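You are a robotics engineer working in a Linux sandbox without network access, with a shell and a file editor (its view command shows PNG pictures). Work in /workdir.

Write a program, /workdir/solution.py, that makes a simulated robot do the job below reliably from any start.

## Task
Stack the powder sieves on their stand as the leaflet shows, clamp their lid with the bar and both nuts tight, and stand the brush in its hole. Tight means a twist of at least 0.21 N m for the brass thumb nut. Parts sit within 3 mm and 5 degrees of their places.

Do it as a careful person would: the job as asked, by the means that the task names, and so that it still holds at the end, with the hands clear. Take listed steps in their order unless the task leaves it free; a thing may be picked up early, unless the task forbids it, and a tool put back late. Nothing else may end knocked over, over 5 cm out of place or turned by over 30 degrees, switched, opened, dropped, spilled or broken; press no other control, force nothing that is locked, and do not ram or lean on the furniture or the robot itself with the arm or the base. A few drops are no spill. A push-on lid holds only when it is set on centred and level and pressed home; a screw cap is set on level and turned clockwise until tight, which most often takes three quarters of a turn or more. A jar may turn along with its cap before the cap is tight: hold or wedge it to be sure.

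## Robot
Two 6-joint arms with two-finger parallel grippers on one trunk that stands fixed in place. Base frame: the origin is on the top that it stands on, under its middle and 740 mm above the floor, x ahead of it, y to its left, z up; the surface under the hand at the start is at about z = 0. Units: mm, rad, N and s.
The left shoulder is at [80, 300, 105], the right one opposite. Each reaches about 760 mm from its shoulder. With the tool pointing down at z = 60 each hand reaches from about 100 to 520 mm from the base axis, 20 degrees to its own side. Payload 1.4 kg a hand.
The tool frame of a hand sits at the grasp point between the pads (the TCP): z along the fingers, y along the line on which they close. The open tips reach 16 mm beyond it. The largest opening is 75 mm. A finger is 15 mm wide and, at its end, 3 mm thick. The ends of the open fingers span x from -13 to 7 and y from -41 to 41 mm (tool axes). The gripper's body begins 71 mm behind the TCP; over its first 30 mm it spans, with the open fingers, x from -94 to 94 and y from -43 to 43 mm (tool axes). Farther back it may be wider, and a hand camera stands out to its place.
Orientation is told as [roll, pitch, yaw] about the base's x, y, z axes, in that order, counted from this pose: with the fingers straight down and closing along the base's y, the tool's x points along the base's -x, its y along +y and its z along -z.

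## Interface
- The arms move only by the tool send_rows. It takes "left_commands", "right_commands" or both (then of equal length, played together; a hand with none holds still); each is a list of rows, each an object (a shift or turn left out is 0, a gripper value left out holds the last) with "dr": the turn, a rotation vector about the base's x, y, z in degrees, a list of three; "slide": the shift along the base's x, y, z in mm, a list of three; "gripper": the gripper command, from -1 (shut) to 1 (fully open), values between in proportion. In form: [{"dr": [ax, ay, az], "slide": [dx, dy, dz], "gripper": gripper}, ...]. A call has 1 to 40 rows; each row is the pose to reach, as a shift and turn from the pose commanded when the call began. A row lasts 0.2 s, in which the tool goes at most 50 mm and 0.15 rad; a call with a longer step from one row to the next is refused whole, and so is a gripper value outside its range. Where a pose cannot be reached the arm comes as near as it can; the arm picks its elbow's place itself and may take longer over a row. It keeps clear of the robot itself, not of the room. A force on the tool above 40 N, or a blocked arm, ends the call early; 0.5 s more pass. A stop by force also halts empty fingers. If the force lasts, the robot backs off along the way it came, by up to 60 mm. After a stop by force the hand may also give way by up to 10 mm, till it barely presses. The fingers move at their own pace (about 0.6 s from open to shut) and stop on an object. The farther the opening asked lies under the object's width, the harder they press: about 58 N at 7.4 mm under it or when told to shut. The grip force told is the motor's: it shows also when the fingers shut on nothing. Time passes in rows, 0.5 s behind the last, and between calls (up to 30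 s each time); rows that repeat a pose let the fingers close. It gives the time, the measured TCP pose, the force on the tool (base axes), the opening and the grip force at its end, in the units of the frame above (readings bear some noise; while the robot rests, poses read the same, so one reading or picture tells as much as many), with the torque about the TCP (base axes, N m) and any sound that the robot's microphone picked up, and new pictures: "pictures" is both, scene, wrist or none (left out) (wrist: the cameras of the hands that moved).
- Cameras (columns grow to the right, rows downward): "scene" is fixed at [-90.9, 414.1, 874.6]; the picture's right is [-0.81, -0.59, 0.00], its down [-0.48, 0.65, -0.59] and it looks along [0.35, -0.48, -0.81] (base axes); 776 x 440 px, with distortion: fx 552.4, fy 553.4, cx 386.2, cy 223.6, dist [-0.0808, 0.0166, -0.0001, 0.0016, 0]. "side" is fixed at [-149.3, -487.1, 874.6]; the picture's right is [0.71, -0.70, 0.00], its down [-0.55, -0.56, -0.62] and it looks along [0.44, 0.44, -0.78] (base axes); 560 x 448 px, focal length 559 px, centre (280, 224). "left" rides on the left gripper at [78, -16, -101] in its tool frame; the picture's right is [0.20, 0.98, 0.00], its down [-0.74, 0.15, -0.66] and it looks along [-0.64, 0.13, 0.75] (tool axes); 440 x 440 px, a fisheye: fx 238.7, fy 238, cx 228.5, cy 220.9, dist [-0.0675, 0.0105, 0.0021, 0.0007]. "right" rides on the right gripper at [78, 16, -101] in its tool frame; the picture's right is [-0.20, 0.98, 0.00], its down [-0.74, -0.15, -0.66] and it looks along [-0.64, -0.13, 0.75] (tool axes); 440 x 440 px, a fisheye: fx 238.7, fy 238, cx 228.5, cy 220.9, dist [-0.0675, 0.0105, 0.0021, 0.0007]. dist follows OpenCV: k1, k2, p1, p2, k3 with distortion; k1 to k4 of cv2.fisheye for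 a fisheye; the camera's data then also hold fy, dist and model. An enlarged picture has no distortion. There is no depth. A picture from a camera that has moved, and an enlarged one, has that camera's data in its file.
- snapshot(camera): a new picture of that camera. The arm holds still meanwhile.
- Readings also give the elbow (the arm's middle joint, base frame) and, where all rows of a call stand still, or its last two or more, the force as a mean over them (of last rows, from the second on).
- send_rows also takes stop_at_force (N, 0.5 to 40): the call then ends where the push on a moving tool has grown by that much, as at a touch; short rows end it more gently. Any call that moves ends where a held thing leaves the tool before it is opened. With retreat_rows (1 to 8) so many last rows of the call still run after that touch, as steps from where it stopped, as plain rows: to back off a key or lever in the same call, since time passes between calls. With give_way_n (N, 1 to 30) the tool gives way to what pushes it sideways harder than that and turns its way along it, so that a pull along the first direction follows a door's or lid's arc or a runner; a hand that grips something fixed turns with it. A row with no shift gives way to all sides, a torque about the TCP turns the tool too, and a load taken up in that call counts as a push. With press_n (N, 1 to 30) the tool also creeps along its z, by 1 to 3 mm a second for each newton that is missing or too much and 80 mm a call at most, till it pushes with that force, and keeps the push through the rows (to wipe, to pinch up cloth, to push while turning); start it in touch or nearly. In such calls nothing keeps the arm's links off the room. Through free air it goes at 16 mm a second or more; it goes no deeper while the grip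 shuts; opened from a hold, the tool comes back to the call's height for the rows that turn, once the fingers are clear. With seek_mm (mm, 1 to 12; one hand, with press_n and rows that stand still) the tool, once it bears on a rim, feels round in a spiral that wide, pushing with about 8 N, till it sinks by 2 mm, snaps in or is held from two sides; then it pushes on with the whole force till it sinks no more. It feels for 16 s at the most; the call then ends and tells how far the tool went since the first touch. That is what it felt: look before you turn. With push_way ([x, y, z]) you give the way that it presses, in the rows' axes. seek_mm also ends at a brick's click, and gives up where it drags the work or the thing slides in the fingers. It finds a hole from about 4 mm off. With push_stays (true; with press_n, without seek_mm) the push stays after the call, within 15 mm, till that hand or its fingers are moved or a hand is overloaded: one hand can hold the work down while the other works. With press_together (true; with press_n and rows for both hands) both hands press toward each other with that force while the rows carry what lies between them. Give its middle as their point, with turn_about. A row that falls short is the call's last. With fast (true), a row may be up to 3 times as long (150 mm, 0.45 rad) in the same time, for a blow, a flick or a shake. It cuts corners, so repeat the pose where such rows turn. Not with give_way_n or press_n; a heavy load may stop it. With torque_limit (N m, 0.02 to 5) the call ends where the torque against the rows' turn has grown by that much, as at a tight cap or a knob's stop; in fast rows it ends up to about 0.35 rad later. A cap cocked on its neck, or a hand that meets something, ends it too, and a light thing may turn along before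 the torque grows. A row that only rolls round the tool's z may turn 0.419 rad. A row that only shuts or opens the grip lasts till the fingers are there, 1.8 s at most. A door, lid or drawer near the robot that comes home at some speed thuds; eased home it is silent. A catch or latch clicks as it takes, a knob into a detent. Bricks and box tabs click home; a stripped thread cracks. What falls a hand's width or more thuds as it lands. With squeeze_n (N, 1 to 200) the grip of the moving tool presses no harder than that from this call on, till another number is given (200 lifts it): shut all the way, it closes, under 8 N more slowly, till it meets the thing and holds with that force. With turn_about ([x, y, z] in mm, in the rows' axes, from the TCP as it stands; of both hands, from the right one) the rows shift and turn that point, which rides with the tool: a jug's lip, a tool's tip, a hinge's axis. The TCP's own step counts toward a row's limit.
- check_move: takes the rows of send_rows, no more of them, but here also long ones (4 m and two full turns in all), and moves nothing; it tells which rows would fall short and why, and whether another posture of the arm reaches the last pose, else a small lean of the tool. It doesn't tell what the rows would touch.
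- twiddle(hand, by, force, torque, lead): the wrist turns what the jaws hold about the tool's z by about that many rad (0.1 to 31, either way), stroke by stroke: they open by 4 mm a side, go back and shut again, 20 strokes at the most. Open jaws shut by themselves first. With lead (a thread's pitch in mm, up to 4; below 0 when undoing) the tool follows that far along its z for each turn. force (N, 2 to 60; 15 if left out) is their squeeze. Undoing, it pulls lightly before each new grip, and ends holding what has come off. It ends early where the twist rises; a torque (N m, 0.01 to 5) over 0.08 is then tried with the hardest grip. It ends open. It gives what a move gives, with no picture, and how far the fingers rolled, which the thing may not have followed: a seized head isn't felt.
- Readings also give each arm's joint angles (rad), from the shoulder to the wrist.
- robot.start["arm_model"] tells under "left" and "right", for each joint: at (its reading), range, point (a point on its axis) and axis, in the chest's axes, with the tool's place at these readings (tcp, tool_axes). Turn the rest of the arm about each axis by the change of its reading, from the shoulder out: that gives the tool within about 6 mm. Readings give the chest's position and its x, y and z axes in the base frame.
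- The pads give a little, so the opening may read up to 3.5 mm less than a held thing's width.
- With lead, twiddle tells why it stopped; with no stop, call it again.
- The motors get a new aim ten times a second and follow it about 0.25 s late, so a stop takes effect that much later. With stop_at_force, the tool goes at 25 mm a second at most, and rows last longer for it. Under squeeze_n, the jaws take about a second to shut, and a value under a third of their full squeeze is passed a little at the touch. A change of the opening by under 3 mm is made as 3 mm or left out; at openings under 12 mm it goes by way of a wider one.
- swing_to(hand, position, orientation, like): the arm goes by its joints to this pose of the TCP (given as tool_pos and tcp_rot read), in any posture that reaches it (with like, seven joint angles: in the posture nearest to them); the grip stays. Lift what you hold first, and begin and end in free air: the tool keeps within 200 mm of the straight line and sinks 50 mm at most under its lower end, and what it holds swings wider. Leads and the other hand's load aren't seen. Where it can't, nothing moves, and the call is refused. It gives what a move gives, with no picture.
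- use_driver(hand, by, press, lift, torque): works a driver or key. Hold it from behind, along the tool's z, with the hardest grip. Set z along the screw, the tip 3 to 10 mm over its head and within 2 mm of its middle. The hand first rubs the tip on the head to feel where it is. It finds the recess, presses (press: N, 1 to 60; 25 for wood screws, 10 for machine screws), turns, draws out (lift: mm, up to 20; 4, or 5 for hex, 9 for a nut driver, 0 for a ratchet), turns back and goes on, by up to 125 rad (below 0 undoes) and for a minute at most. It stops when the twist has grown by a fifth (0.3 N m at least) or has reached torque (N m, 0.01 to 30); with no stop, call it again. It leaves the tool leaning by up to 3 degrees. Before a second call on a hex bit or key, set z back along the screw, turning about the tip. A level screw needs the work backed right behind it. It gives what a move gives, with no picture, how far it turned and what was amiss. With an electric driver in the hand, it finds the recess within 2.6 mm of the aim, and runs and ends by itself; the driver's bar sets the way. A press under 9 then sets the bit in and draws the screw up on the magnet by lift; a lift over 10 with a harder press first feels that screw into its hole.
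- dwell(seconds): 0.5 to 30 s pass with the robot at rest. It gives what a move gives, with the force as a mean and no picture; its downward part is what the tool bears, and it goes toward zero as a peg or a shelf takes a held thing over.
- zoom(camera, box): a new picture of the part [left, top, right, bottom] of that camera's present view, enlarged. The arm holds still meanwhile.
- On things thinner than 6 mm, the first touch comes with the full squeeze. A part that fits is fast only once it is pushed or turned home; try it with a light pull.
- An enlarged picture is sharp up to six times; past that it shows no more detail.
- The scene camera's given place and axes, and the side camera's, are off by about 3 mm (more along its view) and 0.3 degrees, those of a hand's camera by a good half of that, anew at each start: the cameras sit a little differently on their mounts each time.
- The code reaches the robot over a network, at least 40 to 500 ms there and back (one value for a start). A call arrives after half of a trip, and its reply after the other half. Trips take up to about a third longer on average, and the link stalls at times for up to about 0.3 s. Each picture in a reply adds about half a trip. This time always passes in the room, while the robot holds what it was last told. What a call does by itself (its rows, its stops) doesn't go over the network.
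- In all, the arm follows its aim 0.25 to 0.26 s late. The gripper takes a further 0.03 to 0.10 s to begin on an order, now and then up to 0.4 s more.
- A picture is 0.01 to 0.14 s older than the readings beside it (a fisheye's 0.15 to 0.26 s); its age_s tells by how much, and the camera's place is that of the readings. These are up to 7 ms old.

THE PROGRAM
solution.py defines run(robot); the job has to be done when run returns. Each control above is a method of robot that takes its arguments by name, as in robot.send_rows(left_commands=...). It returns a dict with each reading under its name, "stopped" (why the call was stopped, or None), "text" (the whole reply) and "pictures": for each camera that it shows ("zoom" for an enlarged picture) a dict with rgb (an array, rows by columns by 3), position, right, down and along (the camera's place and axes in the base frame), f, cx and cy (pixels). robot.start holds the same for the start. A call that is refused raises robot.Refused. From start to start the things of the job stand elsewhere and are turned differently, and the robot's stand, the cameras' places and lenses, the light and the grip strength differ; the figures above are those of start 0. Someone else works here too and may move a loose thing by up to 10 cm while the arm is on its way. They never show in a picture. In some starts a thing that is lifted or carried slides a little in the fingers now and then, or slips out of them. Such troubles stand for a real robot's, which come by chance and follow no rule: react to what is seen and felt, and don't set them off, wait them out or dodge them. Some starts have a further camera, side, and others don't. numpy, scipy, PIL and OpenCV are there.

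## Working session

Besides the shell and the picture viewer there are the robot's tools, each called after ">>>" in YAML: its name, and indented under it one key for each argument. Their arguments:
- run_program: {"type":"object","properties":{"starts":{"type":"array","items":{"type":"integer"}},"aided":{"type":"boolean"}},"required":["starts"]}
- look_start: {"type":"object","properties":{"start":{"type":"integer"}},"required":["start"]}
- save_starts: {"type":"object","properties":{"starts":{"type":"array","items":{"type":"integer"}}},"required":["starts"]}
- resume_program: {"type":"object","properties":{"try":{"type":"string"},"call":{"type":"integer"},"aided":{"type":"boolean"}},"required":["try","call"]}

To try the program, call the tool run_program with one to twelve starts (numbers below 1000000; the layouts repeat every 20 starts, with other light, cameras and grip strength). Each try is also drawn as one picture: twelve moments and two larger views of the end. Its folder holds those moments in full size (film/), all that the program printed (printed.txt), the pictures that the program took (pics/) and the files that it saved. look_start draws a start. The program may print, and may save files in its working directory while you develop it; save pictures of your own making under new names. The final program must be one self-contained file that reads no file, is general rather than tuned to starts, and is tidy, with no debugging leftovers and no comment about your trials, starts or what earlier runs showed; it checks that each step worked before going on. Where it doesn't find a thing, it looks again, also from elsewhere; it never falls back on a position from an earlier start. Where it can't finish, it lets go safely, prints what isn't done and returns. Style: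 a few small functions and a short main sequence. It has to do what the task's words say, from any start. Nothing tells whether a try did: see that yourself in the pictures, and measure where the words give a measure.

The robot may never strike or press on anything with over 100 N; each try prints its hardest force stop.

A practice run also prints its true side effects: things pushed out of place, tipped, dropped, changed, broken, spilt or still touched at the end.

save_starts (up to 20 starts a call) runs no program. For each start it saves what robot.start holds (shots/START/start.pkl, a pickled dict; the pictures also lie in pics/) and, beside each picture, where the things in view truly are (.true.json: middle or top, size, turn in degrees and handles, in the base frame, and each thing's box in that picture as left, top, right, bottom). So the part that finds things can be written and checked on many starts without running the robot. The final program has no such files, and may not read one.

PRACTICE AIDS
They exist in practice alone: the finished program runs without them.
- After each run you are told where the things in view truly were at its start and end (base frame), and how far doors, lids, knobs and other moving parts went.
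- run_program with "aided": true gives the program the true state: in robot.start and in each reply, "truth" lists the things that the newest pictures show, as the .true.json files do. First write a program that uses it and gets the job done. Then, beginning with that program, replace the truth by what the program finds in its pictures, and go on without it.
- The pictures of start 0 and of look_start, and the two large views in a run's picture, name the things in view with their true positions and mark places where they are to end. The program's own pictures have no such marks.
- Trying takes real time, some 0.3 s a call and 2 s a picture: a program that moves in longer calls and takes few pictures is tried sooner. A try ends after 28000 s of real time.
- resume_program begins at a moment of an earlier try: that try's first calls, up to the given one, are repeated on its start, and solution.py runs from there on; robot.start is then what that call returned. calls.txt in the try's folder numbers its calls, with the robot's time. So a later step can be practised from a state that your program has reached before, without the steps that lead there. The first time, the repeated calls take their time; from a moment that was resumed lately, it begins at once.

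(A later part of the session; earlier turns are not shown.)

View /workdir/v/m.jpg

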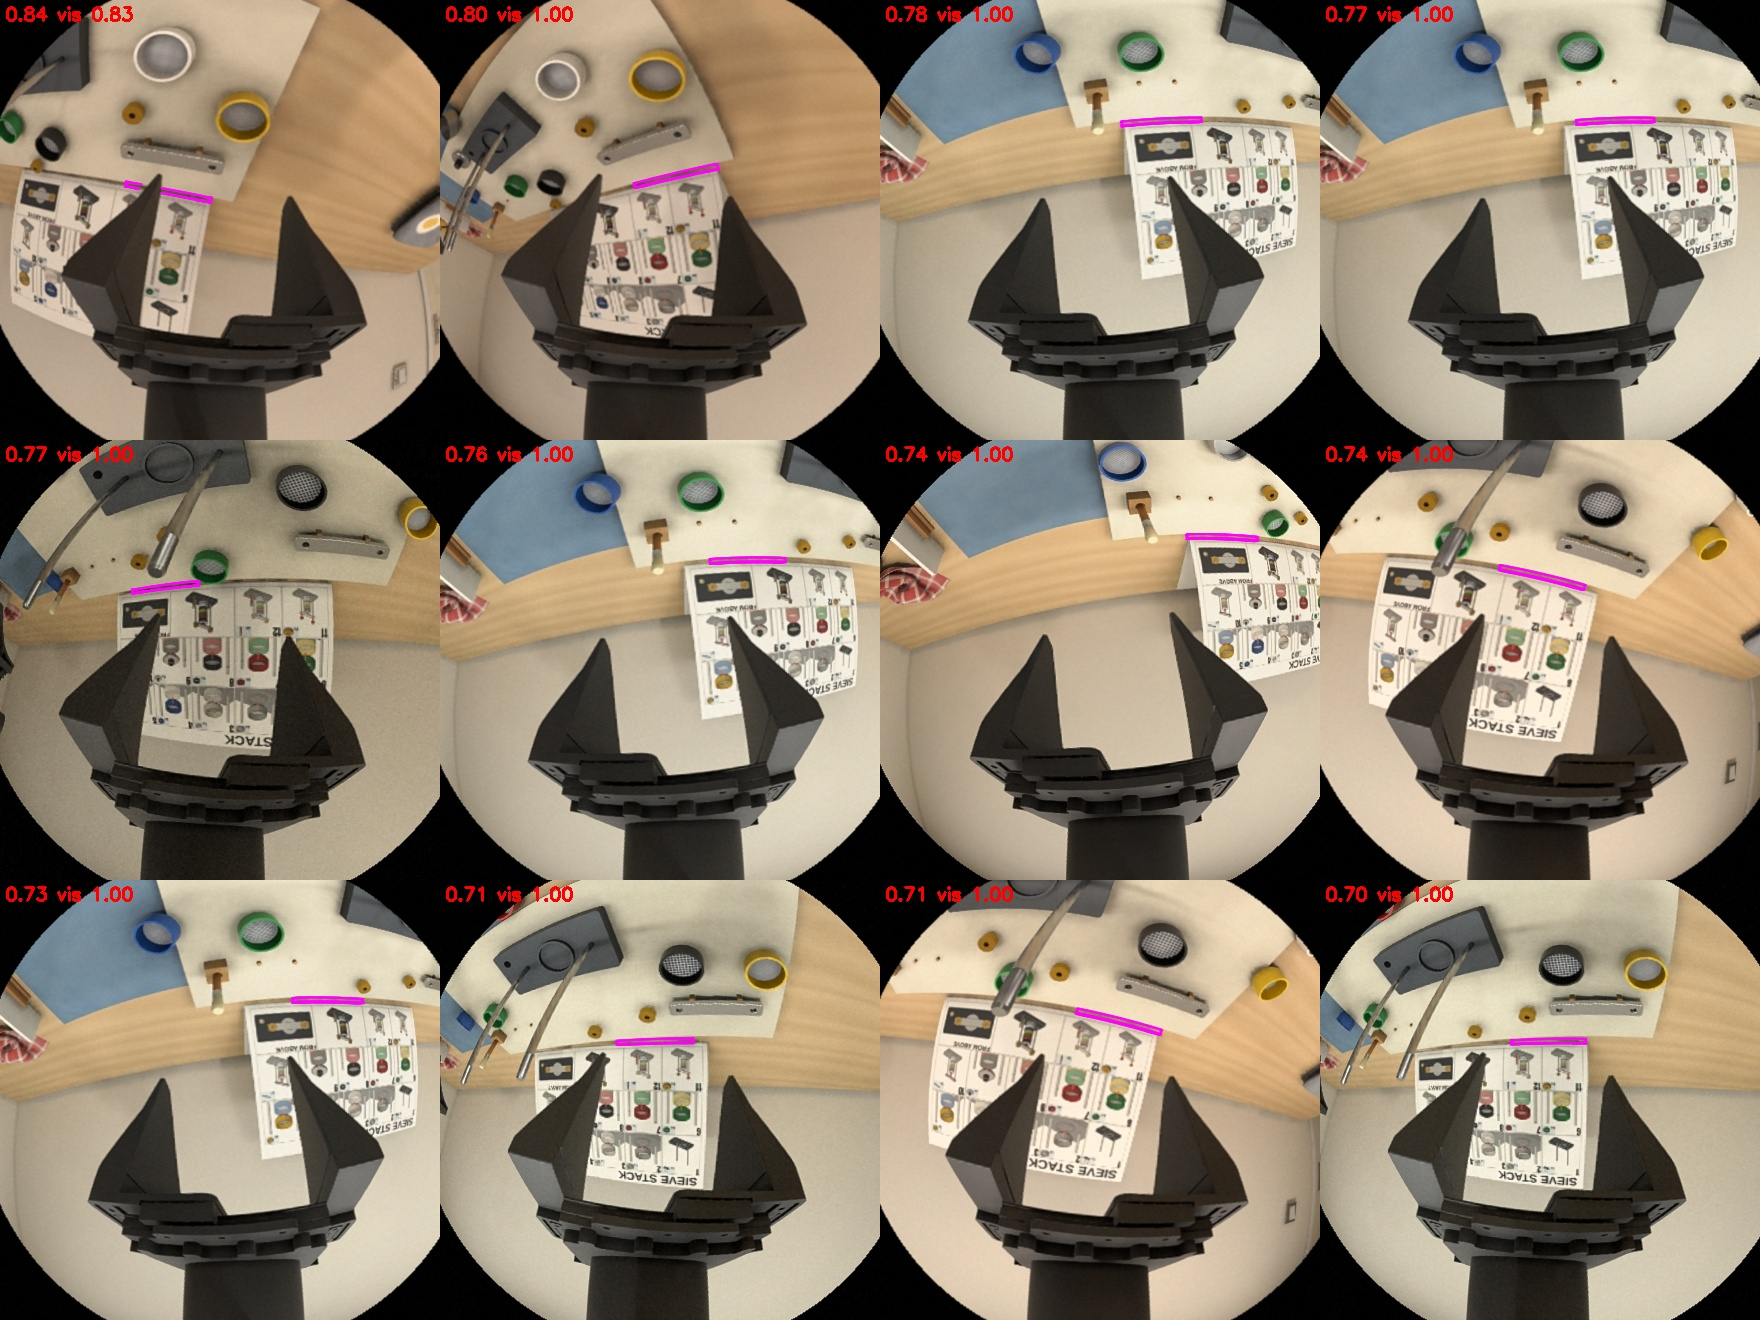

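```bash
cd /workdir && ls runs | tr '\n' ' '; ls runs/025_start2 | grep -v '^o[0-9]' | head -20; ls runs/026* | grep -v '^o[0-9]' | head; for f in runs/025_start2/*.py; do echo $f; tail -42 $f; done; cut -c1-220 runs/025_start2/log.txt | head -50
```

```text
002_start8 003_start8 004_start8 005_start2 005_start7 006_start8 007_start0 007_start3 008_start2 009_start2 010_start2 011_start2 012_start2 013_start2 014_start2 015_start2 016_start2 017_start2 018_start2 019_start2 020_start2 021_start2 022_start2 023_start2 024_start2 025_start2 026_start2 027_start0 027_start4 027_start6 027_start8 calls.txt
film
film.png
log.txt
pics
printed.txt
solution.py
state_near.pkl
state_stop.pkl
calls.txt
film
film.png
log.txt
pics
printed.txt
solution.py
runs/025_start2/solution.py
    T2, share = view.search(shape, T, slack, frame); n=keep(view,arm.side[0]+tagof(shape),[(shape,T2)]); F=T if frame is None else frame
    log('   see',n,arm.side,tagof(shape),vec(inv(F)@T2@inv(T)@F),'%.2f'%share)
    if share < 0.3: raise Trouble('a part is not where it was expected')
    return T2
_cc=cross_check
def cross_check(room,arm,keys):
    T=_cc(room,arm,keys); log('  fused',vec(inv(room.stand)@T),truly(tagof(arm.load.shape)) if G.get('truth') else ''); return T
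def save(room,tag):
    ds=[{k:v for k,v in a.__dict__.items() if k not in('robot','other','load')} for a in room.arms]
    for d,a in zip(ds,room.arms): d['loadname']=next((n for n,k in PARTS.items() if k is a.load),None)
    pickle.dump((G['S'],ds,{k:([tuple(p) for p in v] if k=='stack' else v) for k,v in room.__dict__.items() if k!='arms'}),open('state_%s.pkl'%tag,'wb')); log('SAVED',tag,G['robot'].dwell(seconds=.5)['clock'])
def restore(robot,path):
    G['S'],ds,rd=pickle.load(open('/workdir/runs/'+path,'rb')); G['robot']=robot; room=Room.__new__(Room); room.arms=[]
    for d in ds:
        a=Arm.__new__(Arm); a.drift=pose(); a.held=pose(); a.__dict__.update(d); a.robot=robot; a.load=PARTS.get(d.get('loadname')); room.arms.append(a)
    room.arms[0].other,room.arms[1].other=room.arms[1],room.arms[0]
    room.__dict__.update(rd if 'things' in rd else dict(things={{'nut1':'first nut','nut2':'second nut'}.get(n,n):T for n,T in rd.items() if n in('bar','nut1','nut2','brush')},stand=pose(),stack=[]))
    room.stack=[Prism(*p) for p in room.stack]
    return room

def rep(a,tag): log(tag,vec(a.tool()@a.held),a.force,a.reply[a.side+'_moment'],a.gap,a.reply[a.side+'_grasp_force'],[t[1:] for t in truly('nut','stand')[::2]])
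def arc(a,c0,c1,y0,y1,lean,n=8):
    return a.joints([pose(c0+(c1-c0)*k)@grasp(PARTS['first nut'],y0+(y1-y0)*k,lean) for k in np.linspace(0,1,n+1)[1:]])[0]
def nut_at(a,c): 
    T=see(a,NUT,pose(c),(2,2,2,.02,.02,.15)); return T[:3,3]
def run(robot):
    room=restore(robot,'024_start2/state_open.pkl'); a=room.arms[0]; a.load=None; a.held=inv(grasp(PARTS['first nut'],0,38))
    c0=c1=np.array([0,55,214.]); y0,y1=2,-88
    a.follow(arc(a,c1,c1,y1,y1,38,1)); c1=nut_at(a,c1)
    for i in range(30):
        a.follow(arc(a,c1,c0,y1,y0,38))
        if i%6==0: c0=nut_at(a,c0); a.settle(pose(c0)@grasp(PARTS['first nut'],y0,38),.8)
        a.grip(0,squeeze_n=22)
        c0=c0-Z*.31; c1=c1-Z*.31
        try: r=a.follow(arc(a,c0,c1,y0,y1,38),torque_limit=.3)
        except Trouble: r=True
        rep(a,'stroke%d'%i)
        if r or abs(truly('stand')[0][5]+90)>5: break
        a.grip(42)
        if i%6==0: c1=nut_at(a,c1)
        if i==17: save(room,'near')
    a.grip(42); rep(a,'open'); save(room,'stop')
   see 0 left nut [-0.44 -1.43 -0.67 -0.34 -0.26  2.69] 0.75
   see 1 left nut [-1.06 -0.49  0.53 -0.14 -0.08  2.46] 0.75
stroke0 [ -0.58  56.12 211.46   0.45   0.99 -87.36] [-3.8  1.1 -2.9] [0.08, 0.0, 0.08] 26.2 18.3 [(0.0, 55.0, 215.0, 0, -14.0), (0.0, -15.0, 11.5, 0, -90.0)]
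   see 2 left nut [-0.79  0.22 -0.81  0.03 -0.23  2.1 ] 0.73
stroke1 [ -0.45  53.44 212.92   0.48  -0.2  -87.56] [-4.5  2.1  0.1] [0.06, -0.03, 0.1] 25.7 17.9 [(0.0, 55.0, 214.0, 0, -107.0), (0.0, -15.0, 11.5, 0, -90.0)]
stroke2 [ -0.53  54.26 212.11   0.44   0.26 -87.13] [-3.4  0.8 -0.5] [0.08, 0.15, 0.09] 25.5 17.9 [(0.0, 55.0, 214.0, 0, 162.0), (0.0, -15.0, 11.5, 0, -90.0)]
stroke3 [ -0.25  54.08 212.1    0.39  -0.03 -87.01] [-3.   0.5 -4.1] [0.0, 0.19, 0.09] 25.3 17.3 [(0.0, 55.0, 214.0, 0, 72.0), (0.0, -15.0, 11.5, 0, -90.0)]
stroke4 [ -0.45  53.31 211.39   0.2   -0.11 -86.85] [-1.5  0.7  0.2] [0.05, 0.21, 0.1] 25.3 18.3 [(0.0, 55.0, 213.0, 0, -19.0), (0.0, -15.0, 11.5, 0, -90.0)]
stroke5 [ -0.68  53.49 210.9    0.26  -0.17 -87.3 ] [-3.6  0.6  0.2] [0.04, 0.26, 0.08] 25.3 17.8 [(0.0, 55.0, 213.0, 0, -109.0), (0.0, -15.0, 11.5, 0, -90.0)]
   see 3 left nut [ 0.    0.65 -0.4  -0.14 -0.16 -3.84] 0.73
stroke6 [ -0.54  55.96 208.82   0.49   0.63 -87.  ] [-3.9  0.2  0.1] [0.05, 0.18, 0.06] 25.7 18.4 [(0.0, 55.0, 213.0, 0, 161.0), (0.0, -15.0, 11.5, 0, -90.0)]
   see 4 left nut [ 0.43  0.35 -0.03  0.08 -0.09 -4.13] 0.69
stroke7 [ -0.64  54.04 210.87   0.4   -0.27 -86.67] [-3.   0.8 -0.1] [0.03, 0.21, 0.09] 25.3 18.3 [(0.0, 55.0, 212.0, 0, 71.0), (0.0, -15.0, 11.5, 0, -90.0)]
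stroke8 [ -0.59  55.33 209.19   0.54   0.36 -86.61] [-2.7  0.6  0.2] [0.03, 0.23, 0.07] 25.7 17.7 [(0.0, 55.0, 212.0, 0, -18.0), (0.0, -15.0, 11.5, 0, -90.0)]
stroke9 [ -0.32  54.17 209.9    0.18  -0.11 -87.14] [-3.1  0.8  0.1] [0.02, 0.21, 0.1] 25.3 18.4 [(0.0, 55.0, 212.0, 0, -109.0), (0.0, -15.0, 11.5, 0, -90.0)]
stroke10 [ -0.51  54.76 208.82   0.01   0.45 -87.05] [-4.2  1.6 -0.1] [0.05, 0.16, 0.1] 25.7 17.9 [(0.0, 55.0, 212.0, 0, 162.0), (0.0, -15.0, 11.5, 0, -90.0)]
stroke11 [ -0.4   54.16 208.51   0.47   0.58 -86.88] [-2.1  1.8  0.2] [0.06, 0.18, 0.09] 25.7 17.7 [(0.0, 55.0, 211.0, 0, 72.0), (0.0, -15.0, 11.5, 0, -90.0)]
   see 5 left nut [ 0.1  -0.76  0.04 -0.21 -0.16 -3.75] 0.75
stroke12 [ -0.41  54.8  208.12   0.23   0.69 -86.94] [-1.7 -1.2 -2.4] [0.06, 0.16, 0.12] 25.7 17.4 [(0.0, 55.0, 211.0, 0, -18.0), (0.0, -15.0, 11.5, 0, -90.0)]
   see 6 left nut [ 0.62  0.54 -0.14  0.05 -0.12 -3.78] 0.70
stroke13 [ -0.65  55.22 208.71   0.04   0.26 -87.  ] [-3.4  1.5  0.2] [0.04, 0.15, 0.11] 25.3 18.6 [(0.0, 55.0, 211.0, 0, -109.0), (0.0, -15.0, 11.5, 0, -90.0)]
stroke14 [ -0.38  53.34 208.51  -0.32  -0.02 -87.17] [-2.5 -0.3  0.4] [0.01, 0.16, 0.09] 25.3 17.5 [(0.0, 55.0, 210.0, 0, 161.0), (0.0, -15.0, 11.5, 0, -90.0)]
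stroke15 [ -0.55  54.18 207.41   0.14   0.35 -87.  ] [-3.3  0.3 -0.3] [0.06, 0.18, 0.12] 25.7 17.5 [(0.0, 55.0, 210.0, 0, 71.0), (0.0, -15.0, 11.5, 0, -90.0)]
stroke16 [ -0.89  55.12 208.23   0.2    0.45 -87.23] [-2.   0.5  0.8] [-0.01, 0.18, 0.12] 25.3 18.1 [(0.0, 55.0, 210.0, 0, -19.0), (0.0, -15.0, 11.5, 0, -90.0)]
stroke17 [ -0.5   54.28 207.29   0.19  -0.11 -86.97] [-3.7  1.3 -0.4] [0.1, 0.13, 0.06] 25.3 18.0 [(0.0, 55.0, 209.0, 0, -109.0), (0.0, -15.0, 11.5, 0, -90.0)]
SAVED near 938.3
   see 7 left nut [ 0.13  0.07  0.31 -0.32 -0.34 -4.13] 0.72
stroke18 [ -0.69  54.57 206.7    0.56   0.17 -87.02] [-3.3  1.1 -1. ] [0.04, 0.22, 0.11] 25.7 17.9 [(0.0, 55.0, 209.0, 0, 161.0), (0.0, -15.0, 11.5, 0, -90.0)]
   see 8 left nut [-0.08  0.06  0.13  0.05 -0.02 -4.53] 0.70
stroke19 [ -0.59  55.21 206.42   0.21   0.45 -87.12] [-2.7  0.1  0.9] [0.0, 0.18, 0.07] 25.7 17.7 [(0.0, 55.0, 209.0, 0, 71.0), (0.0, -15.0, 11.5, 0, -90.0)]
stroke20 [ -0.47  53.88 206.4   -0.05  -0.16 -87.07] [-3.7  0.6  0.6] [0.02, 0.17, 0.11] 25.3 18.7 [(0.0, 55.0, 208.0, 0, -19.0), (0.0, -15.0, 11.5, 0, -90.0)]
stroke21 [ -0.48  55.64 205.53  -0.2    0.37 -87.12] [-3.1  0.2  0. ] [0.03, 0.19, 0.06] 25.7 17.6 [(0.0, 55.0, 208.0, 0, -109.0), (0.0, -15.0, 11.5, 0, -90.0)]
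stroke22 [ -0.37  54.98 206.11   0.35   0.17 -87.13] [-3.5  1.   0.5] [0.01, 0.15, 0.1] 25.3 18.2 [(0.0, 55.0, 208.0, 0, 161.0), (0.0, -15.0, 11.5, 0, -90.0)]
stroke23 [ -0.26  54.31 206.39  -0.01  -0.11 -86.96] [-1.7 -1.1  0.4] [0.04, 0.18, 0.08] 25.3 18.0 [(0.0, 55.0, 207.0, 0, 71.0), (0.0, -15.0, 11.5, 0, -90.0)]
   see 9 left nut [ 0.08  0.25 -0.21 -0.2  -0.28 -4.1 ] 0.69
stroke24 [ -0.36  54.54 205.2    0.17  -0.1  -87.26] [-5.7  2.2  0.1] [-0.17, -0.08, 0.07] 25.3 18.3 [(0.0, 55.0, 207.0, 0, -19.0), (0.0, -15.0, 11.5, 0, -90.0)]
   see 10 left nut [-0.13 -0.06 -0.39  0.05 -0.09 -4.93] 0.69
stroke25 [ -0.49  53.95 204.9    0.11  -0.04 -87.21] [-2.7  0.7  0.3] [0.05, 0.19, 0.09] 25.3 18.4 [(0.0, 55.0, 207.0, 0, -109.0), (0.0, -15.0, 11.5, 0, -90.0)]
stroke26 [ -0.15  54.85 203.31   0.2    0.29 -87.04] [-3.4 -0.2  0. ] [0.02, 0.2, 0.11] 25.7 18.4 [(0.0, 55.0, 207.0, 0, 161.0), (0.0, -15.0, 11.5, 0, -90.0)]
stroke27 [ -0.15  54.08 204.71   0.08   0.15 -87.15] [-2.2 -1.2 -0.3] [0.09, 0.11, 0.13] 25.3 18.2 [(0.0, 55.0, 206.0, 0, 71.0), (0.0, -15.0, 11.5, 0, -90.0)]
stroke28 [ -0.53  54.57 203.     0.21   0.29 -86.98] [-3.1  0.7 -0.3] [0.02, 0.21, 0.08] 25.7 18.1 [(0.0, 55.0, 206.0, 0, -19.0), (0.0, -15.0, 11.5, 0, -90.0)]
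stroke29 [ -0.63  54.02 204.39   0.07  -0.17 -87.  ] [-3.1  0.6 -0.6] [0.07, 0.14, 0.08] 25.3 17.7 [(0.0, 55.0, 206.0, 0, -109.0), (0.0, -15.0, 11.5, 0, -90.0)]
open [  0.22  54.07 204.32   0.47  -0.54 -87.95] [-1.8  0.4 -1.5] [-0.01, -0.03, 0.04] 42.3 0.0 [(0.0, 55.0, 206.0, 0, -109.0), (0.0, -15.0, 11.5, 0, -90.0)]
SAVED stop 1091.1
```

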